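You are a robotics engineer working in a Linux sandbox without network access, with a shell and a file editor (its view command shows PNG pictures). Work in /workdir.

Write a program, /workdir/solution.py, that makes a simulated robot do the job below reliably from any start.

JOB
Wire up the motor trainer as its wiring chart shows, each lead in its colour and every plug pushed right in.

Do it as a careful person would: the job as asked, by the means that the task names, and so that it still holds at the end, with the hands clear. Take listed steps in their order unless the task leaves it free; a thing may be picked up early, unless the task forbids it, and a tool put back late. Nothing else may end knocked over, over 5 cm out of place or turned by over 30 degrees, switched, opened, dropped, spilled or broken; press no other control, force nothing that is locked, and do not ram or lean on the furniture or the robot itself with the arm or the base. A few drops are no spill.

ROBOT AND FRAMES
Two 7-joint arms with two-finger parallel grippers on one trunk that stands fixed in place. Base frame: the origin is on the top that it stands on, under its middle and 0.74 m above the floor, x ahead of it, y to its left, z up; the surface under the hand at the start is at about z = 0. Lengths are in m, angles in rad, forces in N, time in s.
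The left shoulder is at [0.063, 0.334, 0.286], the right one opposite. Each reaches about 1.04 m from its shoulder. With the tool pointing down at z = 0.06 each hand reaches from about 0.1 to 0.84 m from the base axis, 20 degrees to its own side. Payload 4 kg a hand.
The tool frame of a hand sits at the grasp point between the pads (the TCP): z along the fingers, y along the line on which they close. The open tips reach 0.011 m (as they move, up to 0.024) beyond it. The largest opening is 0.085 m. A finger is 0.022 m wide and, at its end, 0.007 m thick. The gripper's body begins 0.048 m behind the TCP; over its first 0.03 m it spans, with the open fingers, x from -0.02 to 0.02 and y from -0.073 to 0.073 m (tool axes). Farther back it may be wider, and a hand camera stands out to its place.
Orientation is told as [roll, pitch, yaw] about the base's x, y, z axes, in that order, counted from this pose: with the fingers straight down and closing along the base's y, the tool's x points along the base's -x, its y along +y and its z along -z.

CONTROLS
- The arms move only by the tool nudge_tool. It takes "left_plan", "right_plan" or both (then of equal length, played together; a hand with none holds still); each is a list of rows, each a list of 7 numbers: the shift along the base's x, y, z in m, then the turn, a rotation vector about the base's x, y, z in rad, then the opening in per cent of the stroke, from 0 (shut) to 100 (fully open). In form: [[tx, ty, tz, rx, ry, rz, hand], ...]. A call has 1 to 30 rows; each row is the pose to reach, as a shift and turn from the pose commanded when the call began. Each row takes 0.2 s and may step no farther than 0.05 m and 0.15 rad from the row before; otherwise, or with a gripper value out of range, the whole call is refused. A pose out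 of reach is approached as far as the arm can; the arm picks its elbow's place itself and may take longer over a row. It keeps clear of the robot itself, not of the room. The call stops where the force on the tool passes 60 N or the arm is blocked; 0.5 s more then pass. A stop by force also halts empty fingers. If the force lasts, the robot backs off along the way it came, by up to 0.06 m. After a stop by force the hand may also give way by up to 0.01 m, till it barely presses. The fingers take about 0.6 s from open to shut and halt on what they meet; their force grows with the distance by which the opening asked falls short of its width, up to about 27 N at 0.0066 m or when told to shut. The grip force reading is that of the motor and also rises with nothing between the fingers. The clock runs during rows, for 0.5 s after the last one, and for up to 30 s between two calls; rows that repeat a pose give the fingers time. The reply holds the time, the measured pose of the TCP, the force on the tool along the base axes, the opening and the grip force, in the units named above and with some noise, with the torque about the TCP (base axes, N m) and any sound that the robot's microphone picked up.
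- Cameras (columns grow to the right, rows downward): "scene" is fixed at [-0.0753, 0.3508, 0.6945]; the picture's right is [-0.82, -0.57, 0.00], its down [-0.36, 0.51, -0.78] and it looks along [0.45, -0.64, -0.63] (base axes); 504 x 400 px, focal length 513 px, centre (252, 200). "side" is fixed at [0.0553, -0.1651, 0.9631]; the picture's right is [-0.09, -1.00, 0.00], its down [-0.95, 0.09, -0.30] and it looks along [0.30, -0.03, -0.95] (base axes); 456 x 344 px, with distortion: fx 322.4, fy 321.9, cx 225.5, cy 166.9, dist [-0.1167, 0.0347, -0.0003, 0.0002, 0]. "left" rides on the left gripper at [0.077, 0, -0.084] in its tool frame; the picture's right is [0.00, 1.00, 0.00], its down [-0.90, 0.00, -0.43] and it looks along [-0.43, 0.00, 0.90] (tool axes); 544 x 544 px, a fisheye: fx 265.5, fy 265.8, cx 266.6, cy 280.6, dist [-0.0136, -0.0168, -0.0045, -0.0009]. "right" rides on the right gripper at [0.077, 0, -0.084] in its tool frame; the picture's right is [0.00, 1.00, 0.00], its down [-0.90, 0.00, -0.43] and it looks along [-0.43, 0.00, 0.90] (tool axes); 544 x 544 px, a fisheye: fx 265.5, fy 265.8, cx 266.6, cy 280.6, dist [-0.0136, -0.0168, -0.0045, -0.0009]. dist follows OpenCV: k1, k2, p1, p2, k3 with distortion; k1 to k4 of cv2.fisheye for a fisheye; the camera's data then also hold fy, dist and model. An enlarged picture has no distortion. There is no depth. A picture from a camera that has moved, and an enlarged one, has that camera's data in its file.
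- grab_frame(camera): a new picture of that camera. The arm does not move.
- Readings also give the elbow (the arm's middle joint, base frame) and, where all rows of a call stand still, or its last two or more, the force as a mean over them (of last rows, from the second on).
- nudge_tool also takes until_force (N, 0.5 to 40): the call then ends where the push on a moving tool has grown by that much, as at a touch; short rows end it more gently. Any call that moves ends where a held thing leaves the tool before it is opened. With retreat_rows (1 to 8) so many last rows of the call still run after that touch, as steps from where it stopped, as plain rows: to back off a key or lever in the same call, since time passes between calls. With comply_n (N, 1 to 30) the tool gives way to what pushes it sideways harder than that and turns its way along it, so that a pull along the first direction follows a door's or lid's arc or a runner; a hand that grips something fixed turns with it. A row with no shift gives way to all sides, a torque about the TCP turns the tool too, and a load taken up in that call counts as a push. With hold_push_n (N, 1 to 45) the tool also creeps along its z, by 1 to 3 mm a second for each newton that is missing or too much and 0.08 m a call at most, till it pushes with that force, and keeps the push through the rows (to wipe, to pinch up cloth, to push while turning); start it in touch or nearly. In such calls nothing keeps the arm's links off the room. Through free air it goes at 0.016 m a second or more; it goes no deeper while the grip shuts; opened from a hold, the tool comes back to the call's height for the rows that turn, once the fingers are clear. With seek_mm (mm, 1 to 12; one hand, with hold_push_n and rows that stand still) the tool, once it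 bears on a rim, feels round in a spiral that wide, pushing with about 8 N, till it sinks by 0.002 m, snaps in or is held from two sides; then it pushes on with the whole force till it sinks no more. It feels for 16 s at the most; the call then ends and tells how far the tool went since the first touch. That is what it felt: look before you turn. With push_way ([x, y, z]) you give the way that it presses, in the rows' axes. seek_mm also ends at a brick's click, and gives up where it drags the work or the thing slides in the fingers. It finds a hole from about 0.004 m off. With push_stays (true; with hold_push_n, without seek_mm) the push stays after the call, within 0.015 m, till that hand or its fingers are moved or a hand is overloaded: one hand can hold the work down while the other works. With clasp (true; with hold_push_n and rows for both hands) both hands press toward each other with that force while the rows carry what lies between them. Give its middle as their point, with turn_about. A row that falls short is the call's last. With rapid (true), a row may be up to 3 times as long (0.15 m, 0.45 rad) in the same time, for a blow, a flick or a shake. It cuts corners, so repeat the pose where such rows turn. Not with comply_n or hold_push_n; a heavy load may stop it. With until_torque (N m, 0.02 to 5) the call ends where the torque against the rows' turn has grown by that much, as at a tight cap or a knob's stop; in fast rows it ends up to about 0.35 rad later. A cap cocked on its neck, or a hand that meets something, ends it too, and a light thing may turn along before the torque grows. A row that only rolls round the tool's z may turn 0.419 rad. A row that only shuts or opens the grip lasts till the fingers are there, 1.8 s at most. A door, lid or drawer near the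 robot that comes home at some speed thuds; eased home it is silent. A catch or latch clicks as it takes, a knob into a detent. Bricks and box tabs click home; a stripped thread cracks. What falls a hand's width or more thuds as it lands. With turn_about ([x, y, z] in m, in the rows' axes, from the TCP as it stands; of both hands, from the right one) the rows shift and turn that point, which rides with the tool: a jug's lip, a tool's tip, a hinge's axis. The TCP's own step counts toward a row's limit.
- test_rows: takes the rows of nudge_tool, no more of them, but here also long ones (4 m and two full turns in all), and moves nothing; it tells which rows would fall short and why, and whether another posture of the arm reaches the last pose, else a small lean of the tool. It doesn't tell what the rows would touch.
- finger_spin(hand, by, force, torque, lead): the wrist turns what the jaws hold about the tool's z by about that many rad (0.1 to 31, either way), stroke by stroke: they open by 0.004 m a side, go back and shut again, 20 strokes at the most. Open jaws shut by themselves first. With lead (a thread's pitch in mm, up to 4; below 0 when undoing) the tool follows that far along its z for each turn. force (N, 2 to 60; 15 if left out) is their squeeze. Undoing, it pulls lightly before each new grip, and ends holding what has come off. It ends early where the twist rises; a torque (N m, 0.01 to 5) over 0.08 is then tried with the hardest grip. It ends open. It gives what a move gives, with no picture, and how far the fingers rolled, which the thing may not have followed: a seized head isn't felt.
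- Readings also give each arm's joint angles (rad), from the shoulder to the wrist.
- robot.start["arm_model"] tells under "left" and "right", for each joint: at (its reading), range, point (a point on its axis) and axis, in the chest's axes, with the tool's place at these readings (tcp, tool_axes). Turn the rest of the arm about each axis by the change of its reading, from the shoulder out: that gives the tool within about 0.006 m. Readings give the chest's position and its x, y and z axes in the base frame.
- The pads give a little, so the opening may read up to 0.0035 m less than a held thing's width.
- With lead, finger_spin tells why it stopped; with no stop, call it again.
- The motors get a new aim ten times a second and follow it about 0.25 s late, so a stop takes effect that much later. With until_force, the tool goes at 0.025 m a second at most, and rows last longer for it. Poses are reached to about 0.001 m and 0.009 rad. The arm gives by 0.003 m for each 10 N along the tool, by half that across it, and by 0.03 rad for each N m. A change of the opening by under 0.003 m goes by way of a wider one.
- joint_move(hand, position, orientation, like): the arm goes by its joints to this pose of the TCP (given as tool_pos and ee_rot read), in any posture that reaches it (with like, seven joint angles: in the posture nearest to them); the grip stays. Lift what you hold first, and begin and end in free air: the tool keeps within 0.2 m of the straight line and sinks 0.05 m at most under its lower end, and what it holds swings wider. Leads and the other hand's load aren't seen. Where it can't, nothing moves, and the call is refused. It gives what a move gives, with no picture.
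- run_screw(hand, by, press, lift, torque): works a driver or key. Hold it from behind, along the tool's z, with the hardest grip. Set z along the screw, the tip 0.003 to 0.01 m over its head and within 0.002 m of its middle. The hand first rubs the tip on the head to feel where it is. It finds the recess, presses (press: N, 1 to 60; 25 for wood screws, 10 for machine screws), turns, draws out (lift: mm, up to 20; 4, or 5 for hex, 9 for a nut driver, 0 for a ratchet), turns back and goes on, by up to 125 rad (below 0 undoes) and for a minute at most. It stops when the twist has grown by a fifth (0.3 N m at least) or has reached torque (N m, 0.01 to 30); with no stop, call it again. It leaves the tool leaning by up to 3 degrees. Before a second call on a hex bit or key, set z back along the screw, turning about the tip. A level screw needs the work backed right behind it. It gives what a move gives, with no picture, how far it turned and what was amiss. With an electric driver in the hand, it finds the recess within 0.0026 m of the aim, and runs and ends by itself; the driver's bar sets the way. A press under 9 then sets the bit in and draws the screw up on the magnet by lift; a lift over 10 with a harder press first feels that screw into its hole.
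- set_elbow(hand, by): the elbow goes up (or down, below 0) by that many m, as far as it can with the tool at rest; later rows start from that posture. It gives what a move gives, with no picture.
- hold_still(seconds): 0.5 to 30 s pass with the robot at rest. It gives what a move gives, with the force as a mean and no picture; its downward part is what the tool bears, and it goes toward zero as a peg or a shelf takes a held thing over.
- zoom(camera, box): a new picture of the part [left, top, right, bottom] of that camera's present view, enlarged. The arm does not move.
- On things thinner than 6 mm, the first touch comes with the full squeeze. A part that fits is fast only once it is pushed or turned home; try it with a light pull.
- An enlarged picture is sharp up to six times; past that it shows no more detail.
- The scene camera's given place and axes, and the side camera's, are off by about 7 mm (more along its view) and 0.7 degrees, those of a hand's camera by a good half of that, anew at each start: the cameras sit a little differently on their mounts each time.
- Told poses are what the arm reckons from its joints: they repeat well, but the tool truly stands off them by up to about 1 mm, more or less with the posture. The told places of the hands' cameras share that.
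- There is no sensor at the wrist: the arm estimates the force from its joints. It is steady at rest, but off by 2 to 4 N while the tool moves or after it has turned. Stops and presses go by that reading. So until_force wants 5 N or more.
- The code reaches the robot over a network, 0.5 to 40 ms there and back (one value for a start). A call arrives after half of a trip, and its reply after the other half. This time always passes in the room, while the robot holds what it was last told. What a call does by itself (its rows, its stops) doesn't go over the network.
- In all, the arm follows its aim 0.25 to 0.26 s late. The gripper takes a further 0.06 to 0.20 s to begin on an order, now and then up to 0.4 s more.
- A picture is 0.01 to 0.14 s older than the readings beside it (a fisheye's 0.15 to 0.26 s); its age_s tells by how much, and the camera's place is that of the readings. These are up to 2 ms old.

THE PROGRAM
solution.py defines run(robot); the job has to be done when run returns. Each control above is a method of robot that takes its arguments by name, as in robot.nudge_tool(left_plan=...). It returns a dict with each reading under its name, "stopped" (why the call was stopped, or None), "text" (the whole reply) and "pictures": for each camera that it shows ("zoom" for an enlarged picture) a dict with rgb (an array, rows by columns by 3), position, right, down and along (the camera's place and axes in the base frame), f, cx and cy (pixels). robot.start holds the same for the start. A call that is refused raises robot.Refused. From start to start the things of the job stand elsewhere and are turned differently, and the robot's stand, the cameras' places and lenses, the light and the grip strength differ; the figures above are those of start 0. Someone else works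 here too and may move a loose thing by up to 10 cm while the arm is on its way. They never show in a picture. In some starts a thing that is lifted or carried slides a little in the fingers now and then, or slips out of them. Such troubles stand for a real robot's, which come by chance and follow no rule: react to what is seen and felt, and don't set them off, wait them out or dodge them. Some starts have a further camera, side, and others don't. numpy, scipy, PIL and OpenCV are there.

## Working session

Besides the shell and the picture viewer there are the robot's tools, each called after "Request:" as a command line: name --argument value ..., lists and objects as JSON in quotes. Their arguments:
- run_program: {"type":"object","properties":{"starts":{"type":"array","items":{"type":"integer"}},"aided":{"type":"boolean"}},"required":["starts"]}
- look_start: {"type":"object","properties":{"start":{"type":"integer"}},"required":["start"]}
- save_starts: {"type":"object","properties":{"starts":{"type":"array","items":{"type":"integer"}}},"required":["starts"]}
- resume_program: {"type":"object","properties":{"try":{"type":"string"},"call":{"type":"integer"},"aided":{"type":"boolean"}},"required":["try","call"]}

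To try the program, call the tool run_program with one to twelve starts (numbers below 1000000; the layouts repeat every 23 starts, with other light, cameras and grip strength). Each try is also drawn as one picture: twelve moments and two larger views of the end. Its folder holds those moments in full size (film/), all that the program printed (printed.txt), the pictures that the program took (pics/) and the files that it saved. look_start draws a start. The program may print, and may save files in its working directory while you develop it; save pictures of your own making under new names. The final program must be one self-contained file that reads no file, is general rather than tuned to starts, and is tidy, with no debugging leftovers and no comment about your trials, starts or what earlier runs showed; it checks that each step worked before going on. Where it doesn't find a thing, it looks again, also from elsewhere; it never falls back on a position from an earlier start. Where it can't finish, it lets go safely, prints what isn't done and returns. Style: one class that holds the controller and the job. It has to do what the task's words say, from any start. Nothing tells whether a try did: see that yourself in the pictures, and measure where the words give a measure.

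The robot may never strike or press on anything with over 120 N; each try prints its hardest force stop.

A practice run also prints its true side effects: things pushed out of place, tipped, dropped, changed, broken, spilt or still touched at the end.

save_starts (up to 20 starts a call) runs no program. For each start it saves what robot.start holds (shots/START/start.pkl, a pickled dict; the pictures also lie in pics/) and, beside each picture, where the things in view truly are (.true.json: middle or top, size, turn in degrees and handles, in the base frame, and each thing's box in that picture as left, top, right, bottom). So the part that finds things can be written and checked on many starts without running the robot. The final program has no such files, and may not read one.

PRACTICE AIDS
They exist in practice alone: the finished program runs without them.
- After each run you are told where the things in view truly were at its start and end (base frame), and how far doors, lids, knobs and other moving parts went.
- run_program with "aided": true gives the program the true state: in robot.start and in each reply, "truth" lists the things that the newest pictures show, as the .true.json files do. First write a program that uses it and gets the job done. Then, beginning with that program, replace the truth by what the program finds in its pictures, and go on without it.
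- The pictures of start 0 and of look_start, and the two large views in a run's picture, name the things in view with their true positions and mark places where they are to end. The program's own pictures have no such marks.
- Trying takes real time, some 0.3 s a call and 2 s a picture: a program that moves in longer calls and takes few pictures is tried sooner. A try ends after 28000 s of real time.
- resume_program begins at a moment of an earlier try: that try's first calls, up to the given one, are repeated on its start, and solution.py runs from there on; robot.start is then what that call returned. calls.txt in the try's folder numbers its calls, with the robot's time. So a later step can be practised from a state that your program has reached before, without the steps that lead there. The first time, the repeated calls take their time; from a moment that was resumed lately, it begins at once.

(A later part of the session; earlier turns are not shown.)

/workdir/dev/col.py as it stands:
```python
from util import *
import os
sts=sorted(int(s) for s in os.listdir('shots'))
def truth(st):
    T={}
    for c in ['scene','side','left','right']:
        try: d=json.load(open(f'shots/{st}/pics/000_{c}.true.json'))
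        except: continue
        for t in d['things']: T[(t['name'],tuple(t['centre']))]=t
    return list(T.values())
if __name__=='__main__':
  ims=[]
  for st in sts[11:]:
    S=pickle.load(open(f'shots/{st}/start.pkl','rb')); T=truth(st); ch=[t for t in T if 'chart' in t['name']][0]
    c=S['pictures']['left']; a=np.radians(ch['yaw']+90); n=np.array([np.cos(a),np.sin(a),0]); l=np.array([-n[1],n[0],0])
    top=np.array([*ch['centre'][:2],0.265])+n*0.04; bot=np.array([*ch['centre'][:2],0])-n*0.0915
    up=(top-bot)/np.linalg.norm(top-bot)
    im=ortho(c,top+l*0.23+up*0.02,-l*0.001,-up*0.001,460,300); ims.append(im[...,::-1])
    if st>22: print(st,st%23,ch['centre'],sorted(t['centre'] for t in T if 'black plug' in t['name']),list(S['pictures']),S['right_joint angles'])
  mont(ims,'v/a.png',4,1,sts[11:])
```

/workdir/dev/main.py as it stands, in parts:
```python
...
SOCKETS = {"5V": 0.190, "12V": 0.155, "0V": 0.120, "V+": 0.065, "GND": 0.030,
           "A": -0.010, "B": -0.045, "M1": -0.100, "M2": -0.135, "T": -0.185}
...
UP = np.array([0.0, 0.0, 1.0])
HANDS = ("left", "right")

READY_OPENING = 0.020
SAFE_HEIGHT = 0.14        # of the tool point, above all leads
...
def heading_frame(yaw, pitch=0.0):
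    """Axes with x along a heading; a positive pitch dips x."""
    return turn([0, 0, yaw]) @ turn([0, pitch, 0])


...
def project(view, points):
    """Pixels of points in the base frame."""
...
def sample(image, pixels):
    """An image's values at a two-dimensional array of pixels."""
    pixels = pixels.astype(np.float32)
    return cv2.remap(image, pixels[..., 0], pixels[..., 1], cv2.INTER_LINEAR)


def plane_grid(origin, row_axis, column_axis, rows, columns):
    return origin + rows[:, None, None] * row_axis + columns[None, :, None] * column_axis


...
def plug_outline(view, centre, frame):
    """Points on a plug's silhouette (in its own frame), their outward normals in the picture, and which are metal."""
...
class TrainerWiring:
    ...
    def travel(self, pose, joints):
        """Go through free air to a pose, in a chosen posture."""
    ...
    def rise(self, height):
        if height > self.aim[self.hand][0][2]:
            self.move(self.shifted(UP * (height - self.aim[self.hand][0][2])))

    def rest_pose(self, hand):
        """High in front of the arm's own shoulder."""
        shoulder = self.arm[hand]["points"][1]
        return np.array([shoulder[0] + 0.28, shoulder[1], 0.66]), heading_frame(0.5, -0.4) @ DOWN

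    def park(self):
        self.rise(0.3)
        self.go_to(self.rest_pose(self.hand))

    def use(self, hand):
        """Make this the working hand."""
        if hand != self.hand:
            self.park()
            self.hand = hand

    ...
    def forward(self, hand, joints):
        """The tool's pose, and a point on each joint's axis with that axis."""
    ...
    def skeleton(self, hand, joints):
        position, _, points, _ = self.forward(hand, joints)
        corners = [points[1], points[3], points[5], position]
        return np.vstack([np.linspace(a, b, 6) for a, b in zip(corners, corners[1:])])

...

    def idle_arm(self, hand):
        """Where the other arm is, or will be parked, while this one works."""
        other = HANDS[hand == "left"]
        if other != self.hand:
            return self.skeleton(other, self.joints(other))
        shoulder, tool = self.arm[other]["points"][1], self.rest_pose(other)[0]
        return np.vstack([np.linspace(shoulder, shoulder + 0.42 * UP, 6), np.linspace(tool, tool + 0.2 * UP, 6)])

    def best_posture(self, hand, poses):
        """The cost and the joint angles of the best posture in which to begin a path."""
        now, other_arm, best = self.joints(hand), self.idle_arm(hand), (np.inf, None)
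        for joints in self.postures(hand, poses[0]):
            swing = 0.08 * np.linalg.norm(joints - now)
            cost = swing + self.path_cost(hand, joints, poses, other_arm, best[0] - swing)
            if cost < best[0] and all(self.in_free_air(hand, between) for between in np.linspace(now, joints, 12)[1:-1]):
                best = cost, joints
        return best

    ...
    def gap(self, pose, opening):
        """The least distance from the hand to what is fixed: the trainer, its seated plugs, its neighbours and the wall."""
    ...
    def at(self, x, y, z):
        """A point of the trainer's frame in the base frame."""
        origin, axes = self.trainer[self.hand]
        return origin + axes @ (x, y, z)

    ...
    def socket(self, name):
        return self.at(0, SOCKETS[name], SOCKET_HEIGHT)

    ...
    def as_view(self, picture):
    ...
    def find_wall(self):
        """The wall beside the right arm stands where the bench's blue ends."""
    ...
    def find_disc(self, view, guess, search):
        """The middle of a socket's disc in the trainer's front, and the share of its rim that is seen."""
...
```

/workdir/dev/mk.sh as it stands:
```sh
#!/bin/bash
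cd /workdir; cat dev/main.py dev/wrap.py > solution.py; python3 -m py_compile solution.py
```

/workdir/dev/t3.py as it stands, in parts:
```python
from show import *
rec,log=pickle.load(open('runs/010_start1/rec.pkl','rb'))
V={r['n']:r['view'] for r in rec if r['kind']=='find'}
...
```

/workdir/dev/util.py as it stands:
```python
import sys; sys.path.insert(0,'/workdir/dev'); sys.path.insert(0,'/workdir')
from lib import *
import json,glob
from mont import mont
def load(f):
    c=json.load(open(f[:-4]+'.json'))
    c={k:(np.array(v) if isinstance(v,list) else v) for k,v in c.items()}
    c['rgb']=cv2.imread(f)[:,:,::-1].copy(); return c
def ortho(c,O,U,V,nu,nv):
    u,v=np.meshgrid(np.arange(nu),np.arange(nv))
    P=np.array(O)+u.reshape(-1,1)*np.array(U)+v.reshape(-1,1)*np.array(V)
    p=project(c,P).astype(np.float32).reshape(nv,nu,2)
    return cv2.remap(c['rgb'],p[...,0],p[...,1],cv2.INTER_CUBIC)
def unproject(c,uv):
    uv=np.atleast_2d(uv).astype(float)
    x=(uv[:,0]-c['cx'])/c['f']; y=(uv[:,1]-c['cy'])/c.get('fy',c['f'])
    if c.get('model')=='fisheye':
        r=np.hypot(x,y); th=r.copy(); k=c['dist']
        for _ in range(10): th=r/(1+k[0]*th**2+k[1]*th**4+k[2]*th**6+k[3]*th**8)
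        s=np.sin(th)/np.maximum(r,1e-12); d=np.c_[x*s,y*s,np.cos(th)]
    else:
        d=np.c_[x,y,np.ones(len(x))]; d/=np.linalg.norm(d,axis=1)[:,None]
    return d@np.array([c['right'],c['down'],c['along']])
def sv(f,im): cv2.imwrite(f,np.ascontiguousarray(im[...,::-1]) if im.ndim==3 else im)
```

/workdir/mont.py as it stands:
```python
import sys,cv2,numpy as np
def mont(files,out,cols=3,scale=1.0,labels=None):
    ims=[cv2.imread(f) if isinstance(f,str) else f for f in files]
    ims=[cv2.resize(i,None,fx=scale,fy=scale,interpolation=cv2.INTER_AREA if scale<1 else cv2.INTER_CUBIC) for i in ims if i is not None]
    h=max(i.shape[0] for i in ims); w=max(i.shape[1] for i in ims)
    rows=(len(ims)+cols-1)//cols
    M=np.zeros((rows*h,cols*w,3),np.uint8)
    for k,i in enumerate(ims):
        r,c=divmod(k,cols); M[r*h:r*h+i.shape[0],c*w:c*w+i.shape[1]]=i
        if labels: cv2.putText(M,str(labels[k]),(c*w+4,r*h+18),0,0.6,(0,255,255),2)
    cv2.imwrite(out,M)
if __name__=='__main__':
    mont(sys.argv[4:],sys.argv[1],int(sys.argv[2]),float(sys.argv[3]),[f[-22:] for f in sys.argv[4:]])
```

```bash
        end = grasp[0] + way * ((self.socket(name) - plug.centre) @ way - PLUG_FRONT + 0.008), grasp[1]
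        self.go_to(self.backed_off(grasp, SAFE_HEIGHT - grasp[0][2]), grasp, end)
        self.must_move(self.backed_off(grasp, 0.025), opening=READY_OPENING, settle=1)
        self.feel_down(grasp)
        self.move(opening=0.0, settle=1)
        self.move(end, speed=0.015, until_force=20)
        self.release()

    def look_at_socket(self, name):
        """The plug of the right colour in a socket and how far it stands out, as seen from where the camera is."""
        square = self.facing()
        home = Plug(WIRING[name], self.socket(name) - square[:, 0] * PLUG_FRONT, square, 0)
        view = self.look_closely(home.centre + box_corners((-0.04, -0.015, 0), (0.02, 0.015, 0)) @ square.T)
        plug = self.best_fit([view], home, (0.005, 0.0007, 0.0007, 0.03, 0.04))
        stray = (plug.centre - home.centre) @ square
        return (plug, -stray[0]) if plug.score > 0.4 and abs(stray[1]) < 0.002 and -0.014 < stray[0] < 0.003 else (None, None)

    def inspect(self):
        """See which plugs are in their sockets, and press home those that stand out."""
        self.in_doubt = False
        standing_out = {}
        for side in (1, -1):
            names = [name for name in WIRING if side * SOCKETS[name] > 0]
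            middle = np.mean([SOCKETS[name] for name in names])
            for x, y in ((-0.04, middle), (-0.05, middle - side * 0.08), (-0.09, middle + side * 0.05)):
                if not names or not self.go_to_view(self.at(x, y, 0.25)):
                    continue
                for name in list(names):
                    expected = name in self.seated
                    self.seated.discard(name)
                    plug, out = self.look_at_socket(name)
                    if plug or expected:
                        self.seated.add(name)
                    if plug or not expected:
                        names.remove(name)
                    if plug and out > 0.0015:
                        standing_out[name] = plug
            self.seated -= set(names)
        for name, plug in standing_out.items():
            print(f"the {plug.colour} plug stands out of {name}")
            self.in_doubt = True
            self.press_home(name, plug)

    def prepare(self):
        """Find the wall and the trainer, and calibrate both hands on it."""
        self.hand = "right"
        self.find_wall()
        self.use("left")
        self.find_trainer()
        for hand in ("right", "left"):
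            self.use(hand)
            self.calibrate()

    def run(self):
        prepared = False
        for _ in range(30):
            try:
                if not prepared:
                    self.prepare()
                    prepared = True
                if self.in_doubt:
                    self.inspect()
                elif len(self.seated) < len(WIRING):
                    self.connect_next()
                    self.in_doubt |= len(self.seated) == len(WIRING)
                else:
                    break
            except Setback as setback:
                print(f"once more: {setback}")
                self.let_go()
        self.park()
        missing = [f"{colour} plug in {name}" for name, colour in WIRING.items() if name not in self.seated]
        print("not done: " + ", ".join(missing) if missing else "all eight plugs are in")
''')
open('dev/main.py','w').write(s)

w=open('dev/wrap.py').read()
i=w.index("    def find_plugs"); j=w.index("def run(robot)")
w=w[:i]+'''    def find_plugs(s,views,*a,**k):
        r=super().find_plugs(views,*a,**k); s.keep('find',views=views,args=a,out=r)
        if len(views)>1:
            for p in r: print('  found',p.colour,round(p.score,2),f3(s.in_trainer(p.centre)[:2],d=0),s.near(*p[:3]))
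        return r
    def examine(s,plug):
        s.fits=[]
        try: p,c=super().examine(plug)
        finally:
            for n in (1,2):
                F=[f for f in s.fits if len(f[0])==n]
                if F:
                    v,a,r=max(F,key=lambda f:f[2].score); s.keep('fit',views=v,args=a,out=r); print(f'  fit{n} {r.colour} score {r.score:.2f}',f3(s.in_trainer(r.centre)),s.near(*r[:3]))
        s.keep('clutter',plug=p,clutter=c); return p,c
    fits=[]
    def fit_plug(s,views,*a,**k):
        r=super().fit_plug(views,*a,**k); s.fits=s.fits[-40:]+[(list(views),a,r)]; return r
    def measure_grip(s,view,colour,grip):
        s.fits=[]
        try: return super().measure_grip(view,colour,grip)
        finally:
            v,a,r=max(s.fits,key=lambda f:f[2].score); s.keep('fit',views=v,args=a,out=r,held=True); print(f'  held {r.colour} score {r.score:.2f}',s.near(*r[:3]))
    def look_at_socket(s,name):
        s.fits=[]; o=super().look_at_socket(name)
        v,a,r=max(s.fits,key=lambda f:f[2].score); s.keep('fit',views=v,args=a,out=r,socket=name); print(f'  socket {name} score {r.score:.2f}',f3(s.in_trainer(r.centre)-[-PLUG_FRONT,SOCKETS[name],SOCKET_HEIGHT]),s.near(*r[:3])); return o
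    def choose_move(s):
        t=time.process_time(); p,n,w=super().choose_move(); print('MOVE',p.colour,f3(s.in_trainer(p.centre)[:2],d=0),'yaw %.0f'%np.degrees(yaw_of(p.frame)),'->',n,'hind %.2f'%s.hindrance(p,n),'cost %.2f'%w.cost,w[1:-1],'%.1fs'%(time.process_time()-t)); return p,n,w
    def choose_landing(s,plug,way,c):
        a,b=super().choose_landing(plug,way,c); print('  WAY %.2f'%way.cost,way[1:-1],'landing',f3(plug.frame.T@(a+b),d=0)[:2]); return a,b
    def choose_exit(s,plug,way,c):
        a=super().choose_exit(plug,way,c); print('  exit',f3(plug.frame.T@a,d=0)[:2]); return a
    def line_up(s,name,grip):
        h,g=super().line_up(name,grip); print('  lineup hole',f3(h-s.socket(name)),'grip',f3(grip[0]),'->',f3(g[0]),'turn',f3(turn_between(grip[1],g[1]),57.3)); return h,g
    def insert(s,name,grip):
        super().insert(name,grip); print('  depth',f3(s.depth(grip,s.socket(name))))
'''+w[j:]
w=w.replace("return {**v,'rgb':v['rgb'].astype(np.uint8)}","return {**{k:x for k,x in v.items() if k not in('tone','hidden')},'rgb':cv2.imencode('.png',v['rgb'].astype(np.uint8))[1],'hidden':cv2.imencode('.png',v['hidden'])[1],'base':np.log(v['rgb'][0,0]+6)-v['tone'][0,0]}")
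w=w.replace("            if isinstance(v,list): return [slim(x) for x in v]\n","            if isinstance(v,(list,tuple)): return [slim(x) for x in v]\n")
w=w.replace("wall=s.wall,","wall=s.wall,bench=dict(s.bench),mount_error=dict(s.mount_error),")
open('dev/wrap.py','w').write(w)
E
bash dev/mk.sh; cat > dev/t4.py <<'E'
from col import *
import main as M, time
for st in sts:
    S=pickle.load(open(f'shots/{st}/start.pkl','rb'))
    class R:
        start=S; Refused=Exception
        @staticmethod
        def grab_frame(camera): return S
    w=M.TrainerWiring(R); w.hand='right'; w.find_wall()
    T=truth(st); tt=[t for t in T if 'turntable' in t['name']]
    r=[]
    for h in M.HANDS:
        w.hand=h; c,j=w.best_posture(h,[w.rest_pose(h)]); r.append((round(c,2),None if j is None else j.round(1).tolist()))
    print(st,round(w.wall,3),round(w.wall-(tt[0]['centre'][1]-0.379),3) if tt else None,r if st<4 else [x[0] for x in r])
E
python3 dev/t4.py
```

```text
0 -0.498 -0.353 [(inf, None), (inf, None)]
1 -0.45 -0.355 [(inf, None), (inf, None)]
2 -0.491 -0.346 [(inf, None), (inf, None)]
3 -0.493 -0.348 [(inf, None), (inf, None)]
4 -0.441 -0.346 [inf, inf]
5 -0.442 -0.347 [inf, inf]
6 -0.445 -0.35 [inf, inf]
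7 -0.498 -0.353 [inf, inf]
8 -0.447 None [inf, inf]
9 -0.449 -0.354 [inf, inf]
10 -0.545 -0.35 [inf, inf]
11 -0.445 -0.35 [inf, inf]
12 -0.447 -0.352 [inf, inf]
13 -0.447 -0.352 [inf, inf]
14 -0.44 -0.345 [inf, inf]
15 -0.447 -0.352 [inf, inf]
16 -0.448 -0.353 [inf, inf]
17 -0.443 -0.348 [inf, inf]
18 -0.444 -0.349 [inf, inf]
19 -0.499 -0.354 [inf, inf]
20 -0.496 -0.351 [inf, inf]
21 -0.493 -0.348 [inf, inf]
22 -0.441 None [inf, inf]
101 -0.449 -0.354 [inf, inf]
512 -0.444 -0.349 [inf, inf]
2345 -0.452 None [inf, inf]
9001 -0.441 -0.346 [inf, inf]
31415 -0.5 -0.355 [inf, inf]
40007 -0.544 -0.349 [inf, inf]
65000 -0.499 -0.354 [inf, inf]
123456 -0.445 -0.35 [inf, inf]
250003 -0.45 -0.355 [inf, inf]
777777 -0.445 -0.35 [inf, inf]
880011 -0.447 None [inf, inf]
999998 -0.451 -0.356 [inf, inf]
```

```bash
cd /workdir && cat > dev/t5.py <<'E'
from col import *
import main as M, time
S=pickle.load(open(f'shots/1/start.pkl','rb'))
class R:
    start=S; Refused=Exception
    @staticmethod
    def grab_frame(camera): return S
w=M.TrainerWiring(R); w.hand='right'; w.find_wall()
for dx,z,yaw,p in [(0.28,0.6,0.5,-0.4),(0.35,0.66,0.3,-0.8),(0.42,0.68,0.3,-1.0),(0.42,0.68,0.0,-1.0),(0.36,0.64,0.5,-0.6),(0.4,0.66,0.5,-0.8)]:
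  for h in M.HANDS:
    w.hand=h; sh=w.arm[h]['points'][1]; pose=(np.array([sh[0]+dx,sh[1],z]),M.heading_frame(yaw,p)@M.DOWN)
    c,j=w.best_posture(h,[pose]); print(dx,z,yaw,p,h,round(c,2),None if j is None else (j.round(2),w.forward(h,j)[2][[3,5]].round(2).tolist()))
E
python3 dev/t5.py
```

```text
0.28 0.6 0.5 -0.4 left 0.33 (array([-0.79, -0.22, -0.63,  1.09,  0.  ,  1.85,  2.79]), [[-0.01, 0.27, 0.7], [0.24, 0.28, 0.89]])
0.28 0.6 0.5 -0.4 right 0.69 (array([-0.59, -0.18, -0.17,  1.12, -0.37,  1.93, -2.4 ]), [[-0.01, -0.29, 0.7], [0.23, -0.39, 0.89]])
0.35 0.66 0.3 -0.8 left 0.08 (array([ 0.49, -0.25,  0.05,  1.2 ,  0.52,  1.54,  2.56]), [[-0.03, 0.38, 0.69], [0.2, 0.27, 0.88]])
0.35 0.66 0.3 -0.8 right inf None
0.42 0.68 0.3 -1.0 left 0.1 (array([ 0.49, -0.21,  0.07,  1.28,  0.64,  1.27,  2.49]), [[-0.02, 0.38, 0.7], [0.23, 0.26, 0.85]])
0.42 0.68 0.3 -1.0 right inf None
0.42 0.68 0.0 -1.0 left 0.11 (array([ 1.06, -0.37,  0.49,  1.33,  0.64,  1.22,  2.7 ]), [[-0.01, 0.47, 0.68], [0.22, 0.33, 0.85]])
0.42 0.68 0.0 -1.0 right 0.07 (array([-1.85, -0.56, -0.51,  1.32, -1.24,  1.68, -2.37]), [[0.12, -0.11, 0.64], [0.21, -0.33, 0.85]])
0.36 0.64 0.5 -0.6 left 0.23 (array([ 0.46, -0.07,  0.09,  0.99,  0.46,  1.78,  2.47]), [[0.04, 0.35, 0.71], [0.27, 0.25, 0.9]])
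0.36 0.64 0.5 -0.6 right inf None
0.4 0.66 0.5 -0.8 left 0.18 (array([ 1.7 , -0.2 ,  0.88,  1.1 ,  0.94,  1.76,  2.22]), [[0.08, 0.41, 0.7], [0.27, 0.23, 0.88]])
0.4 0.66 0.5 -0.8 right inf None
```

```bash
cd /workdir && python3 - <<'E'
s=open('dev/main.py').read()
def between(a,b,new):
    global s
    i=s.index(a); j=s.index(b,i) if b else len(s)
    s=s[:i]+new+s[j:]
between('    def rest_pose','    def use(','''    def park(self):
        """Fold the working arm up above its shoulder, out of the other one's way."""
        hand = self.hand
        self.rise(0.3)
        joints = np.r_[REST_JOINTS, np.copysign(2.7, self.joints(hand)[6])]
        self.travel(self.forward(hand, joints)[:2], joints)

''')
between('    def idle_arm','    def best_posture','')
s=s.replace('''        now, other_arm, best = self.joints(hand), self.idle_arm(hand), (np.inf, None)
''','''        now, best = self.joints(hand), (np.inf, None)
        other_arm = self.skeleton(HANDS[hand == "left"], np.r_[REST_JOINTS, 0])
''')
s=s.replace('HANDS = ("left", "right")\n','HANDS = ("left", "right")\nREST_JOINTS = (0.1, -0.2, 0.0, 1.3, 0.0, 1.2)\n')
open('dev/main.py','w').write(s)
E
cat > dev/t5.py <<'E'
from col import *
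import main as M, time
S=pickle.load(open(f'shots/1/start.pkl','rb'))
class R:
    start=S; Refused=Exception
    @staticmethod
    def grab_frame(camera): return S
w=M.TrainerWiring(R); w.hand='right'; w.find_wall(); w.reading=dict(S)
for h in M.HANDS: print(h,w.forward(h,np.r_[M.REST_JOINTS,2.7])[0].round(2),w.forward(h,np.r_[M.REST_JOINTS,2.7])[2][[3,5]].round(2))
w.trainer=dict.fromkeys(M.HANDS,(np.array([0.395,-0.095,0]),np.eye(3)))
rng=np.random.default_rng(0); w.opening=dict.fromkeys(M.HANDS,0.02)
for h in M.HANDS:
  w.hand=h; res=[]
  for i in range(150):
    w.reading[h+'_joint angles']=np.r_[M.REST_JOINTS,rng.choice([-2.7,2.7])]
    pose=(w.at(rng.uniform(-0.15,0.05),rng.uniform(-0.24,0.24),0.3),M.heading_frame(rng.uniform(-1.5,1.5))@M.DOWN)
    if w.gap(pose,0.02)<0.01: continue
    c,j=w.best_posture(h,[pose])
    if j is None: res.append((np.nan,)*3); continue
    r=np.r_[M.REST_JOINTS,np.copysign(2.7,j[6])]
    F=[w.forward(h,q) for q in np.linspace(j,r,20)]
    res.append((min(w.gap(f[:2],0.02) for f in F),min(f[2][3,1]-w.wall for f in F),min(f[2][5,1]-w.wall for f in F)))
  res=np.array(res); print(h,len(res),np.isnan(res[:,0]).sum(),np.sort(res,axis=0)[:4].round(3))
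for st in sts:
    S=pickle.load(open(f'shots/{st}/start.pkl','rb')); R.start=S; w=M.TrainerWiring(R); w.hand='right'; w.find_wall(); j=w.joints('right')
    F=[w.forward('right',q) for q in np.linspace(j,np.r_[M.REST_JOINTS,np.copysign(2.7,j[6])],20)]; print(round(w.gap(F[0][:2],0.085),3),round(min(w.gap(f[:2],0.085) for f in F),3),end=' | ')
E
python3 dev/t5.py
```

```text
left [0.49 0.29 0.63] [[-0.02  0.34  0.7 ]
 [ 0.26  0.31  0.84]]
right [ 0.49 -0.29  0.63] [[-0.02 -0.34  0.7 ]
 [ 0.26 -0.31  0.84]]
left 150 28 [[0.088 0.454 0.172]
 [0.091 0.456 0.175]
 [0.097 0.461 0.194]
 [0.098 0.473 0.197]]
right 150 0 [[0.019 0.089 0.093]
 [0.023 0.094 0.097]
 [0.026 0.096 0.102]
 [0.027 0.097 0.107]]
0.023 0.023 | 0.085 0.067 | 0.068 0.068 | 0.058 0.057 | 0.019 0.019 | 0.005 0.005 | 0.082 0.065 | 0.021 0.021 | 0.034 0.034 | 0.064 0.064 | 0.096 0.093 | 0.011 0.01 | 0.056 0.056 | 0.028 0.028 | 0.038 0.038 | 0.045 0.045 | 0.099 0.066 | 0.047 0.047 | 0.011 0.008 | 0.013 0.013 | 0.024 0.024 | 0.048 0.046 | 0.033 0.033 | 0.05 0.05 | 0.102 0.062 | 0.023 0.023 | 0.016 0.016 | 0.038 0.038 | 0.013 0.013 | 0.045 0.042 | 0.029 0.029 | 0.018 0.014 | 0.033 0.033 | 0.037 0.037 | 0.05 0.05 | 
```

```bash
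cd /workdir && sed -i 's/^REST_JOINTS = .*/REST_JOINTS = (0.1, -0.2, 0.0, 1.15, 0.0, 1.1)/' dev/main.py && python3 dev/t5.py | head -12 && bash dev/mk.sh
```

```text
left [0.5  0.28 0.74] [[-0.02  0.34  0.7 ]
 [ 0.23  0.31  0.88]]
right [ 0.5  -0.28  0.74] [[-0.02 -0.34  0.7 ]
 [ 0.23 -0.31  0.88]]
left 150 22 [[0.088 0.457 0.172]
 [0.091 0.457 0.175]
 [0.091 0.459 0.194]
 [0.093 0.465 0.197]]
right 150 0 [[0.019 0.089 0.101]
 [0.026 0.093 0.102]
 [0.031 0.096 0.109]
 [0.032 0.096 0.11 ]]
```

Request:
run_program --starts '[1,0]' --aided true

```text
start 1: the program ran to its end; ended at 839 s after 427 calls; force stops 0; side effects: none; picture: runs/011_start1/film.png
truly, at the start (base frame, m): black lead middle [0.189, 0.042, 0.003]; black plug middle [0.274, 0.096, 0.006], turned -73.0 degrees; black plug middle [0.29, 0.044, 0.006], turned -73.0 degrees; red lead middle [0.249, -0.055, 0.003]; red plug middle [0.348, -0.037, 0.006], turned -95.0 degrees; red plug middle [0.343, -0.091, 0.006], turned -95.0 degrees; blue lead middle [0.215, -0.134, 0.003]; blue plug middle [0.315, -0.134, 0.006], turned -105.0 degrees; blue plug middle [0.301, -0.186, 0.006], turned -105.0 degrees; yellow lead middle [0.199, -0.264, 0.003]; yellow plug middle [0.299, -0.272, 0.006], turned -110.0 degrees; yellow plug middle [0.281, -0.323, 0.006], turned -110.0 degrees; wiring chart middle [0.597, -0.095, 0.133], turned -90.0 degrees; blue upper arm middle [0.298, 0.317, 0.131], turned to 43.0 degrees (shut 30.0, open 120.0); training arm turntable middle [0.325, 0.284, 0.079], turned to 40.0 degrees (shut -60.0, open 60.0); green forearm middle [0.267, 0.354, 0.163], turned to -96.0 degrees (shut -105.0, open 20.0)
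truly, at the end (base frame, m): black lead middle [0.289, -0.011, 0.02]; black plug middle [0.382, 0.025, 0.036], turned -90.0 degrees; black plug middle [0.382, -0.065, 0.036], turned -90.0 degrees; red lead middle [0.29, 0.003, 0.019]; red plug middle [0.382, 0.06, 0.036], turned -90.0 degrees; red plug middle [0.382, -0.03, 0.036], turned -90.0 degrees; blue lead middle [0.287, -0.167, 0.019]; blue plug middle [0.382, -0.14, 0.036], turned -91.0 degrees; blue plug middle [0.382, -0.195, 0.036], turned -90.0 degrees; yellow lead middle [0.29, -0.168, 0.023]; yellow plug middle [0.382, -0.105, 0.036], turned -90.0 degrees; yellow plug middle [0.382, -0.23, 0.036], turned -90.0 degrees
truly, parts that move: blue upper arm turns from 30 (shut) to 120 (open) degrees: 43 at the start, 43 to 43 on the way, 43 at the end; training arm turntable turns from -60 (shut) to 60 (open) degrees: 40 at the start, 40 to 40 on the way, 40 at the end; green forearm turns from -105 (shut) to 20 (open) degrees: -96 at the start, -96 to -96 on the way, -96 at the end; orange claw turns from -80 (shut) to 80 (open) degrees: 45 at the start, 45 to 45 on the way, 45 at the end
0.9, 20.3] turn [-0.1, 0.1, -0.7]
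   #409 nudge l t=818.3 [0.355, -0.2299, 0.0552] [0.002, -0.155, -0.009] F [-0.5, -1.6, -3.1] w 0.0129   
   #410 nudge l t=820.7 [0.3714, -0.2307, 0.0567] [0.005, -0.145, -0.012] F [-11.6, 3.5, 4.1] w 0.0129 {'until_force': 16}  ['heard: snap']
  depth 13.3
   #411 nudge l t=821.4 [0.3712, -0.2307, 0.0564] [0.002, -0.152, -0.01] F [-2.7, 1.0, 1.9] w 0.0129   
   #412 nudge l t=822.7 [0.372, -0.2298, 0.0554] [0.002, -0.152, -0.01] F [0.5, -0.3, -0.9] w 0.0204   
   #413 nudge l t=823.9 [0.3595, -0.2298, 0.1403] [0.002, -0.152, -0.01] F [0.0, -1.2, -1.3] w 0.0204   
the yellow plug snapped into M2
   #414 joint l t=826.0 [0.4308, -0.0026, 0.1653] [-0.003, -0.002, 0.002] F [0.9, -0.4, -0.5] w 0.0204  ('q', [0.414, 0.639, -0.517, 1.531, 0.342, 1.059, 2.126], [0.43, 0.64, -0.5, 1.53, 0.33, 1.06, 2.13]) 
   #415 nudge l t=827.0 [0.4308, -0.003, 0.1648] [-0.002, 0.0, 0.002] F [0.9, -0.3, -0.6] w 0.0204   
   #416 zoom
  socket 12V score 0.79 [0.4, 0.5, 0.2] err [-0.9, 0.5, 0.3] yaw 0.5/0.0 pitch 0.2/0 z [0.03, 0.042]
   #417 zoom
  socket V+ score 0.65 [1.0, -0.5, 0.1] err [-0.2, -0.6, 0.1] yaw -0.1/0.0 pitch 0.1/0 z [0.029, 0.043]
   #418 zoom
  socket 0V score 0.84 [1.1, 0.6, 0.1] err [-0.2, 0.6, 0.2] yaw 0.8/0.0 pitch -0.1/-1 z [0.028, 0.043]
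   #419 zoom
  socket GND score 0.96 [1.2, -0.1, -0.0] err [0.1, -0.2, 0.0] yaw -0.3/0.0 pitch -0.3/-1 z [0.029, 0.042]
   #420 joint l t=830.9 [0.4317, -0.1687, 0.1648] [-0.001, 0.003, 0.0] F [0.8, 0.3, -1.4] w 0.0204  ('q', [0.812, 0.883, -0.281, 0.976, 0.22, 1.309, 2.091], [0.82, 0.88, -0.26, 0.98, 0.21, 1.31, 2.1]) 
   #421 nudge l t=831.9 [0.4316, -0.1684, 0.1646] [-0.001, 0.003, 0.0] F [0.2, 0.3, -1.2] w 0.0204   
   #422 zoom
  socket B score 0.76 [0.5, 1.2, 0.1] err [-0.4, 1.2, 0.2] yaw 0.0/-1.0 pitch 0.1/0 z [0.028, 0.043]
   #423 zoom
  socket M1 score 0.89 [-0.0, 0.3, -0.0] err [-0.8, 0.3, 0.0] yaw 0.1/0.0 pitch 0.3/0 z [0.03, 0.042]
   #424 zoom
  socket A score 0.79 [0.4, 0.5, 0.3] err [-0.7, 0.5, 0.4] yaw 0.4/0.0 pitch 0.1/0 z [0.03, 0.042]
   #425 zoom
  socket M2 score 0.70 [-0.8, -0.1, 0.2] err [-1.6, -0.2, 0.2] yaw 0.0/0.0 pitch 0.1/0 z [0.029, 0.043]
   #426 nudge l t=835.8 [0.4311, -0.168, 0.2998] [-0.003, 0.003, -0.002] F [0.8, -1.7, -2.0] w 0.0204   
   #427 joint l t=839.1 [0.504, 0.284, 0.7387] [-0.69, -0.934, 0.7] F [4.5, -1.9, -0.2] w 0.0204  ('q', [0.164, -0.202, 0.037, 1.154, 0.035, 1.098, 2.679], [0.1, -0.2, 0.0, 1.15, 0.0, 1.1, 2.7]) 
all eight plugs are in

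start 0: the program ran to its end; ended at 1066 s after 612 calls; force stops 0; side effects: none; picture: runs/011_start0/film.png
truly, at the start (base frame, m): black lead middle [0.266, 0.006, 0.003]; black plug middle [0.357, 0.05, 0.006], turned -80.0 degrees; black plug middle [0.366, -0.004, 0.006], turned -80.0 degrees; red lead middle [0.251, -0.13, 0.004]; red plug middle [0.327, -0.063, 0.006], turned -64.0 degrees; red plug middle [0.35, -0.113, 0.006], turned -65.0 degrees; blue lead middle [0.286, -0.188, 0.004]; blue plug middle [0.386, -0.175, 0.006], turned -97.0 degrees; blue plug middle [0.378, -0.229, 0.006], turned -100.0 degrees; yellow lead middle [0.292, -0.409, 0.003]; yellow plug middle [0.367, -0.341, 0.006], turned -63.0 degrees; yellow plug middle [0.391, -0.389, 0.006], turned -63.0 degrees; blue upper arm middle [0.348, 0.267, 0.131], turned to 43.0 degrees (shut 30.0, open 120.0); training arm turntable middle [0.375, 0.234, 0.079], turned to 40.0 degrees (shut -60.0, open 60.0); green forearm middle [0.317, 0.304, 0.163], turned to -96.0 degrees (shut -105.0, open 20.0); wiring chart middle [0.647, -0.145, 0.133], turned -90.0 degrees
truly, at the end (base frame, m): black lead middle [0.266, 0.006, 0.003]; black plug middle [0.357, 0.05, 0.006], turned -80.0 degrees; black plug middle [0.366, -0.004, 0.006], turned -80.0 degrees; red lead middle [0.251, -0.13, 0.004]; red plug middle [0.327, -0.063, 0.006], turned -64.0 degrees; red plug middle [0.35, -0.113, 0.006], turned -65.0 degrees; blue lead middle [0.286, -0.188, 0.004]; blue plug middle [0.386, -0.175, 0.006], turned -97.0 degrees; blue plug middle [0.378, -0.229, 0.006], turned -100.0 degrees; yellow lead middle [0.292, -0.409, 0.003]; yellow plug middle [0.367,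 -0.341, 0.006], turned -63.0 degrees; yellow plug middle [0.391, -0.389, 0.006], turned -63.0 degrees
truly, parts that move: blue upper arm turns from 30 (shut) to 120 (open) degrees: 43 at the start, 43 to 43 on the way, 43 at the end; training arm turntable turns from -60 (shut) to 60 (open) degrees: 40 at the start, 40 to 40 on the way, 40 at the end; green forearm turns from -105 (shut) to 20 (open) degrees: -96 at the start, -96 to -96 on the way, -96 at the end
 0.499, 1.056, 1.623], [1.0, 0.29, -0.29, 1.76, 0.48, 1.05, 1.64]) 
   #593 nudge l t=1034.2 [0.3001, -0.0397, 0.26] [-0.005, -0.351, 0.003] F [0.1, -0.1, -2.0] w 0.0851   
   #594 grab_frame
   #595 nudge l t=1035.7 [0.3001, -0.0397, 0.3004] [-0.005, -0.349, 0.004] F [-1.7, -0.1, -3.1] w 0.0851   
   #596 joint l t=1039.3 [0.5046, 0.2837, 0.7382] [-0.695, -0.93, 0.698] F [-1.4, 0.6, -2.4] w 0.0851  ('q', [0.141, -0.201, 0.03, 1.154, 0.01, 1.096, 2.695], [0.1, -0.2, 0.0, 1.15, 0.0, 1.1, 2.7]) 
coarse [450.0, -148.0, 0.0] 2.7755575615628914e-16
   #597 joint r t=1044.0 [0.3702, -0.2284, 0.2197] [-0.002, 0.002, -0.002] F [0.4, 1.1, -0.3] w 0.0851  ('q', [1.431, 0.475, 1.557, 2.026, -0.52, 1.164, -2.796], [1.43, 0.46, 1.55, 2.03, -0.51, 1.15, -2.81]) 
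   #598 nudge r t=1045.0 [0.3704, -0.2284, 0.2198] [-0.002, 0.002, 0.0] F [0.0, 0.9, -0.2] w 0.0851   
   #599 grab_frame
   #600 joint r t=1048.0 [0.3897, -0.188, 0.1355] [0.002, -0.344, 0.0] F [-1.2, 0.0, 1.2] w 0.0851  ('q', [1.497, 0.438, 1.241, 2.375, -0.85, 0.398, -2.74], [1.48, 0.43, 1.21, 2.38, -0.83, 0.37, -2.77]) 
   #601 nudge r t=1048.9 [0.3897, -0.1883, 0.1345] [0.002, -0.344, 0.0] F [-2.2, 0.3, 0.6] w 0.0851   
   #602 grab_frame
   #603 joint r t=1052.2 [0.4004, -0.2678, 0.1348] [0.0, -0.155, 0.698] F [0.2, -0.6, -1.7] w 0.0851  ('q', [0.824, 0.365, 0.923, 2.238, -0.665, 0.67, -1.866], [0.82, 0.36, 0.92, 2.23, -0.65, 0.67, -1.88]) 
   #604 nudge r t=1053.2 [0.4003, -0.2679, 0.1346] [0.0, -0.154, 0.696] F [-0.1, -0.5, -1.4] w 0.0851   
   #605 grab_frame
   #606 joint r t=1056.4 [0.4048, -0.2276, 0.1349] [-0.002, -0.103, -0.349] F [-0.9, 0.2, 0.2] w 0.0851  ('q', [1.306, 0.845, 1.581, 2.154, -0.969, 1.108, -2.745], [1.3, 0.85, 1.59, 2.15, -0.98, 1.12, -2.74]) 
   #607 nudge r t=1057.3 [0.4048, -0.2277, 0.135] [0.0, -0.101, -0.347] F [-0.7, 0.2, -0.5] w 0.0851   
   #608 grab_frame
once more: too few sockets were seen to calibrate the camera
   #609 nudge r t=1058.6 [0.405, -0.228, 0.1402] [-0.002, -0.103, -0.348] F [-0.9, 0.3, -0.7] w 0.0851   
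   #610 nudge r t=1060.3 [0.4044, -0.2281, 0.3004] [-0.002, -0.105, -0.348] F [-1.6, 0.4, -1.0] w 0.0851   
   #611 joint r t=1066.1 [0.504, -0.2839, 0.7386] [-0.688, -0.929, 0.899] F [-1.5, -0.6, 0.6] w 0.0851  ('q', [0.077, -0.197, -0.014, 1.143, -0.012, 1.107, -2.69], [0.1, -0.2, 0.0, 1.15, 0.0, 1.1, -2.7]) 
not done: red plug in 12V, red plug in V+, black plug in 0V, black plug in GND, blue plug in B, blue plug in M1, yellow plug in A, yellow plug in M2
```

```bash
cd /workdir; grep -v '^   #' runs/011_start1/printed.txt | grep -v '^  found' | cut -c1-170; ls runs/011_start0/pics | head -12; grep -v '^   #' runs/011_start0/printed.txt | head -5
```

```text
wall -0.45
coarse [394.0, -90.0, 0.0] -0.009999999999999731
once more: too few sockets were seen to calibrate the camera
wall -0.444
coarse [394.0, -90.0, 0.0] -0.009999999999999731
once more: too few sockets were seen to calibrate the camera
wall -0.444
coarse [394.0, -90.0, 0.0] -0.009999999999999731
once more: too few sockets were seen to calibrate the camera
wall -0.444
coarse [394.0, -90.0, 0.0] -0.009999999999999731
once more: too few sockets were seen to calibrate the camera
wall -0.444
coarse [394.0, -90.0, 0.0] -0.009999999999999731
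once more: too few sockets were seen to calibrate the camera
wall -0.444
coarse [394.0, -90.0, 0.0] -0.009999999999999731
once more: too few sockets were seen to calibrate the camera
wall -0.444
coarse [394.0, -90.0, 0.0] -0.009999999999999731
once more: too few sockets were seen to calibrate the camera
wall -0.446
coarse [394.0, -90.0, 0.0] -0.009999999999999731
once more: too few sockets were seen to calibrate the camera
wall -0.444
coarse [394.0, -90.0, 0.0] -0.009999999999999731
once more: too few sockets were seen to calibrate the camera
wall -0.444
coarse [394.0, -92.0, 0.0] -0.009999999999999731
CAL right [394.7, -96.1, 0.0] 0.0025 [5.2, -0.8, -8.2, -3.5, 3.7, 2.4]
coarse [394.0, -92.0, 0.0] -0.009999999999999731
CAL left [394.0, -95.0, 0.0] 0.0021 [-3.0, -0.1, 5.9, 3.2, -5.8, -6.6]
MOVE blue [-94.0, -90.0] yaw -15 -> M1 hind 0.62 cost 0.20 ('left', -0.004, 0.0, False, None) 0.2s
  fit1 blue score 1.00 [-95.6, -89.7, 6.7] err [-0.7, 0.4, 0.8] yaw -14.9/-15.0 pitch 0.3/0 z [0.0, 0.012]
  fit2 blue score 1.00 [-95.6, -89.7, 7.1] err [-0.6, 0.4, 1.1] yaw -14.9/-15.0 pitch 0.9/0 z [0.0, 0.012]
  WAY 0.18 ('left', -0.004, 0.0, False, None) landing [0.0, 0.0]
  exit [0.0, 0.0]
  held blue score 0.72 err [-1.4, 0.6, 1.1] yaw 0.4/0.0 pitch 0.6/0 z [0.029, 0.041]
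  lineup hole [-0.0, 0.5, 0.1] grip [-4.0, -0.0, 19.3] -> [-3.1, 0.4, 19.0] turn [0.0, 0.8, -0.4]
  depth 14.1
the blue plug snapped into M1
MOVE blue [-67.0, -28.0] yaw 23 -> B hind 0.36 cost 0.09 ('left', -0.004, 0.0, False, None) 0.1s
  fit1 blue score 1.00 [-66.9, -29.0, 8.7] err [-0.8, 0.9, 1.7] yaw 21.9/21.0 pitch 0.9/0 z [0.0, 0.015]
  fit2 blue score 0.92 [-66.6, -28.9, 8.6] err [-0.3, 0.9, 1.7] yaw 21.7/21.0 pitch -3.3/0 z [0.0, 0.015]
  WAY 0.12 ('left', -0.004, 0.0, False, None) landing [0.0, 0.0]
  exit [0.0, 0.0]
  held blue score 0.58 err [-2.6, 0.8, 1.7] yaw 0.9/1.0 pitch 3.5/3 z [0.025, 0.043]
  held blue score 0.75 err [-2.2, 1.0, 1.1] yaw 1.0/0.0 pitch 0.5/-1 z [0.027, 0.043]
  lineup hole [-0.0, 0.5, 0.3] grip [-3.9, 0.0, 17.3] -> [-3.0, 1.1, 18.0] turn [0.1, 4.0, -1.4]
  depth 14.1
the blue plug snapped into B
MOVE red [-46.0, 59.0] yaw -7 -> 12V hind 1.60 cost 0.04 ('left', -0.004, 0.0, False, None) 0.1s
  fit1 red score 1.00 [-48.4, 58.6, 7.7] err [-0.6, 0.2, 1.7] yaw -5.2/-5.0 pitch 0.8/0 z [0.0, 0.012]
  fit2 red score 1.00 [-48.2, 58.6, 6.3] err [-0.4, 0.2, 0.3] yaw -5.2/-5.0 pitch 1.7/0 z [0.0, 0.012]
  WAY 0.03 ('left', -0.004, 0.0, False, None) landing [0.0, 0.0]
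  exit [0.0, 0.0]
  held red score 0.73 err [-0.9, 0.6, 1.1] yaw 0.4/0.0 pitch -0.3/0 z [0.03, 0.042]
  lineup hole [-0.0, 0.5, 1.1] grip [-4.1, -0.0, 19.3] -> [-3.2, 0.7, 18.5] turn [0.0, -0.1, -0.2]
  depth 14.6
the red plug snapped into 12V
MOVE red [-50.0, 9.0] yaw -37 -> V+ hind 0.41 cost 0.08 ('left', -0.004, 0.0, False, None) 0.1s
  fit1 red score 1.00 [-51.6, 9.8, 8.5] err [-1.2, -0.2, 1.5] yaw -36.1/-37.0 pitch 1.8/0 z [0.0, 0.014]
  fit2 red score 1.00 [-51.7, 9.9, 7.6] err [-1.3, -0.2, 0.5] yaw -36.0/-37.0 pitch 1.8/0 z [0.0, 0.014]
  WAY 0.08 ('left', -0.004, 0.0, False, None) landing [0.0, 0.0]
  exit [0.0, 0.0]
  held red score 0.78 err [-2.1, 0.0, 1.6] yaw 0.4/0.0 pitch 0.7/0 z [0.028, 0.042]
  lineup hole [-0.0, 0.4, 0.5] grip [-3.6, -0.0, 18.1] -> [-3.1, 0.4, 17.2] turn [0.0, 0.7, -0.1]
  depth 13.8
the red plug snapped into V+
MOVE black [-104.0, 143.0] yaw 23 -> GND hind 0.83 cost 0.07 ('left', -0.004, 0.0, False, None) 0.1s
  fit1 black score 1.00 [-106.2, 139.3, 6.6] err [-0.4, 0.8, 0.6] yaw 17.0/17.0 pitch -0.3/0 z [0.0, 0.012]
  fit2 black score 0.85 [-106.2, 139.3, 7.6] err [-0.4, 0.8, 1.7] yaw 16.8/17.0 pitch -1.4/0 z [0.0, 0.012]
  WAY 0.43 ('left', -0.004, 0.0, False, None) landing [-0.0, -5.0]
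  exit [-0.0, -4.0]
  held black score 0.73 err [-1.3, 0.6, 1.1] yaw 1.0/1.0 pitch 1.3/0 z [0.028, 0.041]
  lineup hole [-0.0, 0.6, 0.3] grip [-3.9, 0.0, 20.4] -> [-3.5, 0.8, 21.0] turn [0.0, 1.3, -0.6]
  depth 14.6
the black plug snapped into GND
MOVE black [-112.0, 198.0] yaw 53 -> 0V hind 0.46 cost 0.16 ('left', -0.004, 0.0, False, None) 0.2s
  fit1 black score 1.00 [-113.4, 194.0, 4.7] err [-0.1, 0.8, -2.2] yaw 55.0/54.0 pitch 0.3/0 z [0.0, 0.014]
  fit2 black score 0.84 [-113.2, 194.0, 8.3] err [0.0, 0.7, 1.4] yaw 54.9/54.0 pitch -0.3/0 z [0.0, 0.014]
  WAY 0.17 ('left', -0.004, 0.0, False, None) landing [0.0, 0.0]
  exit [0.0, 0.0]
  held black score 0.69 err [-1.7, -0.5, 1.8] yaw 0.0/0.0 pitch 2.7/0 z [0.027, 0.041]
  lineup hole [-0.0, 0.4, 0.8] grip [-4.1, -0.0, 18.2] -> [-3.8, 0.6, 18.2] turn [-0.0, 2.7, 0.2]
  depth 14.4
the black plug snapped into 0V
MOVE yellow [-97.0, -177.0] yaw -22 -> A hind 0.93 cost 0.51 ('left', -0.004, 0.0, False, None) 0.5s
  fit1 yellow score 1.00 [-97.8, -175.6, 6.9] err [-0.8, 0.3, 0.9] yaw -19.8/-20.0 pitch 0.8/0 z [0.0, 0.012]
  fit2 yellow score 1.00 [-97.5, -175.6, 6.7] err [-0.5, 0.3, 0.7] yaw -19.8/-20.0 pitch 0.5/0 z [0.0, 0.012]
  WAY 0.42 ('left', -0.004, 0.0, False, None) landing [0.0, 0.0]
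  exit [0.0, 0.0]
  held yellow score 0.72 err [-1.8, 0.5, 1.6] yaw 0.4/0.0 pitch 0.5/0 z [0.029, 0.041]
  lineup hole [-0.0, 0.4, 0.2] grip [-4.0, -0.0, 19.0] -> [-3.3, 0.4, 18.3] turn [0.0, 0.6, -0.2]
  depth 14.1
the yellow plug snapped into A
MOVE yellow [-112.0, -213.0] yaw -75 -> M2 hind 0.46 cost 1.12 ('left', -0.004, -0.15, False, None) 0.5s
  fit1 yellow score 1.00 [-112.7, -210.0, 8.2] err [-0.3, -1.7, 1.2] yaw -72.8/-73.0 pitch 1.4/0 z [0.0, 0.014]
  fit2 yellow score 1.00 [-112.8, -209.7, 8.4] err [-0.7, -1.6, 1.5] yaw -72.6/-73.0 pitch 0.3/0 z [0.0, 0.014]
  WAY 1.10 ('left', -0.004, -0.15, False, None) landing [0.0, 0.0]
  exit [0.0, -12.0]
  held yellow score 0.81 err [-2.5, 0.1, 1.7] yaw 0.7/1.0 pitch -0.1/0 z [0.027, 0.041]
  lineup hole [-0.0, 0.7, -0.2] grip [-4.3, -0.0, 19.9] -> [-2.9, 0.9, 20.3] turn [-0.1, 0.1, -0.7]
  depth 13.3
the yellow plug snapped into M2
  socket 12V score 0.79 [0.4, 0.5, 0.2] err [-0.9, 0.5, 0.3] yaw 0.5/0.0 pitch 0.2/0 z [0.03, 0.042]
  socket V+ score 0.65 [1.0, -0.5, 0.1] err [-0.2, -0.6, 0.1] yaw -0.1/0.0 pitch 0.1/0 z [0.029, 0.043]
  socket 0V score 0.84 [1.1, 0.6, 0.1] err [-0.2, 0.6, 0.2] yaw 0.8/0.0 pitch -0.1/-1 z [0.028, 0.043]
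  socket GND score 0.96 [1.2, -0.1, -0.0] err [0.1, -0.2, 0.0] yaw -0.3/0.0 pitch -0.3/-1 z [0.029, 0.042]
  socket B score 0.76 [0.5, 1.2, 0.1] err [-0.4, 1.2, 0.2] yaw 0.0/-1.0 pitch 0.1/0 z [0.028, 0.043]
  socket M1 score 0.89 [-0.0, 0.3, -0.0] err [-0.8, 0.3, 0.0] yaw 0.1/0.0 pitch 0.3/0 z [0.03, 0.042]
  socket A score 0.79 [0.4, 0.5, 0.3] err [-0.7, 0.5, 0.4] yaw 0.4/0.0 pitch 0.1/0 z [0.03, 0.042]
  socket M2 score 0.70 [-0.8, -0.1, 0.2] err [-1.6, -0.2, 0.2] yaw 0.0/0.0 pitch 0.1/0 z [0.029, 0.043]
all eight plugs are in
000_left.json
000_left.png
000_right.json
000_right.png
000_scene.json
000_scene.png
000_side.json
000_side.png
001_right.json
001_right.png
006_left.json
006_left.png
wall -0.498
coarse [450.0, -148.0, 0.0] 2.7755575615628914e-16
once more: too few sockets were seen to calibrate the camera
wall -0.496
coarse [450.0, -150.0, 0.0] 2.7755575615628914e-16
```

```bash
cd /workdir && cat > dev/show.py <<'E'
"""show.py RUN n1 n2 ... : montage of recorded views (by call number) with fits drawn"""
from util import *
import main as M
def fat(v):
    v=dict(v); v['rgb']=cv2.imdecode(v['rgb'],1).astype(np.float32); v['hidden']=cv2.imdecode(v['hidden'],0); v['tone']=np.log(v['rgb']+6)-v['base']; return v
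def draw(v,fits=(),gain=None):
    g=gain or 160/np.percentile(v['rgb'],70)
    im=np.clip(v['rgb']*g,0,255).astype(np.uint8).copy(); im[v['hidden']>0,1]//=2
    for c,f in fits:
        p,n,m=M.plug_outline({**v},c,f)
        for u in M.project(v,c+p@f.T): cv2.circle(im,tuple(np.round(u*16).astype(int)),12,(0,255,0),-1,shift=4)
    return im[...,::-1]
def getrun(k):
    run=glob.glob(f'runs/{k}')[0] if glob.glob(f'runs/{k}') else glob.glob(f'runs/{k}*')[0]
    return (run,*pickle.load(open(run+'/rec.pkl','rb')))
def ctl(run,r=None):
    st=int(run.split('start')[1]); S=pickle.load(open(f'shots/{st if os.path.exists(f"shots/{st}") else st%23}/start.pkl','rb'))
    class R: start=S; Refused=Exception
    w=M.TrainerWiring(R)
    if r: 
        w.hand=r['hand']; w.reading=r['reading']; w.trainer=r['trainer']; w.seated=r['seated']; w.wall=r['wall']; w.bench=r['bench']; w.mount_error=r['mount_error']; w.opening=dict.fromkeys(M.HANDS,0.02)
    return w
import os
if __name__=='__main__':
    run,rec,log=getrun(sys.argv[1])
    ims=[];lab=[]
    for n in map(int,sys.argv[2:]):
        for r in [r for r in rec if r['n']==n]:
            if r['kind']=='fit': ims.append(draw(fat(r['views'][-1]),[r['out'][1:3]])); lab.append(f"{n} fit{len(r['views'])}")
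            if r['kind']=='find' and len(r['views'])>1:
                for v in r['views']: ims.append(draw(fat(v),[p[1:3] for p in r['out']])); lab.append(f"{n} find")
            if r['kind']=='clutter': ims.append(cv2.resize((r['clutter']*60+(r['clutter']>0)*15).astype(np.uint8)[...,None].repeat(3,2),(544,544),interpolation=0)); lab.append(f'{n} clutter')
    mont(ims,'v/a.png',3 if len(ims)>4 else 2,1,lab)
E
cat > dev/t6.py <<'E'
from show import *
run,rec,log=getrun('011_start0'); w=ctl(run); w.hand='right'
w.trainer=dict.fromkeys(M.HANDS,(np.array([0.45,-0.148,0]),np.eye(3)))
L={n:r for n,_,_,r in log}; ims=[]
for n in (11,14,17,20):
    w.reading=L[n-1]; v=w.as_view(load(f'{run}/pics/{n:03d}_right.png'))
    for srch in (0.008,0.015):
        R=[w.find_disc(v,w.socket(k),srch) for k in M.SOCKETS]
        print(n,srch,[(np.round((p-w.socket(k))[1:]*1000).astype(int).tolist(),round(float(s),2)) for (p,s),k in zip(R,M.SOCKETS)])
    g=M.plane_grid(w.at(0,0,0.036),-M.UP,-np.eye(3)[1],np.arange(-0.04,0.04,0.0004),np.arange(-0.23,0.23,0.0004))
    im=M.sample(draw(v).copy(),M.project(v,g))
    for k,y in M.SOCKETS.items(): cv2.circle(im,(int((0.23-y)/0.0004),100),20,(0,255,0))
    ims.append(im)
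cv2.imwrite('v/a.png',np.vstack(ims))
E
grep -n grab runs/011_start0/printed.txt | head -6;  python3 dev/t6.py
```

```text
1:   #1 grab_frame
6:   #5 grab_frame
12:   #10 grab_frame
15:   #13 grab_frame
18:   #16 grab_frame
21:   #19 grab_frameTraceback (most recent call last):
  File "/workdir/dev/t6.py", line 6, in <module>
    w.reading=L[n-1]; v=w.as_view(load(f'{run}/pics/{n:03d}_right.png'))
                                  ~~~~^^^^^^^^^^^^^^^^^^^^^^^^^^^^^^^^^
  File "/workdir/dev/util.py", line 6, in load
    c=json.load(open(f[:-4]+'.json'))
                ~~~~^^^^^^^^^^^^^^^^
FileNotFoundError: [Errno 2] No such file or directory: 'runs/011_start0/pics/011_right.json'
```

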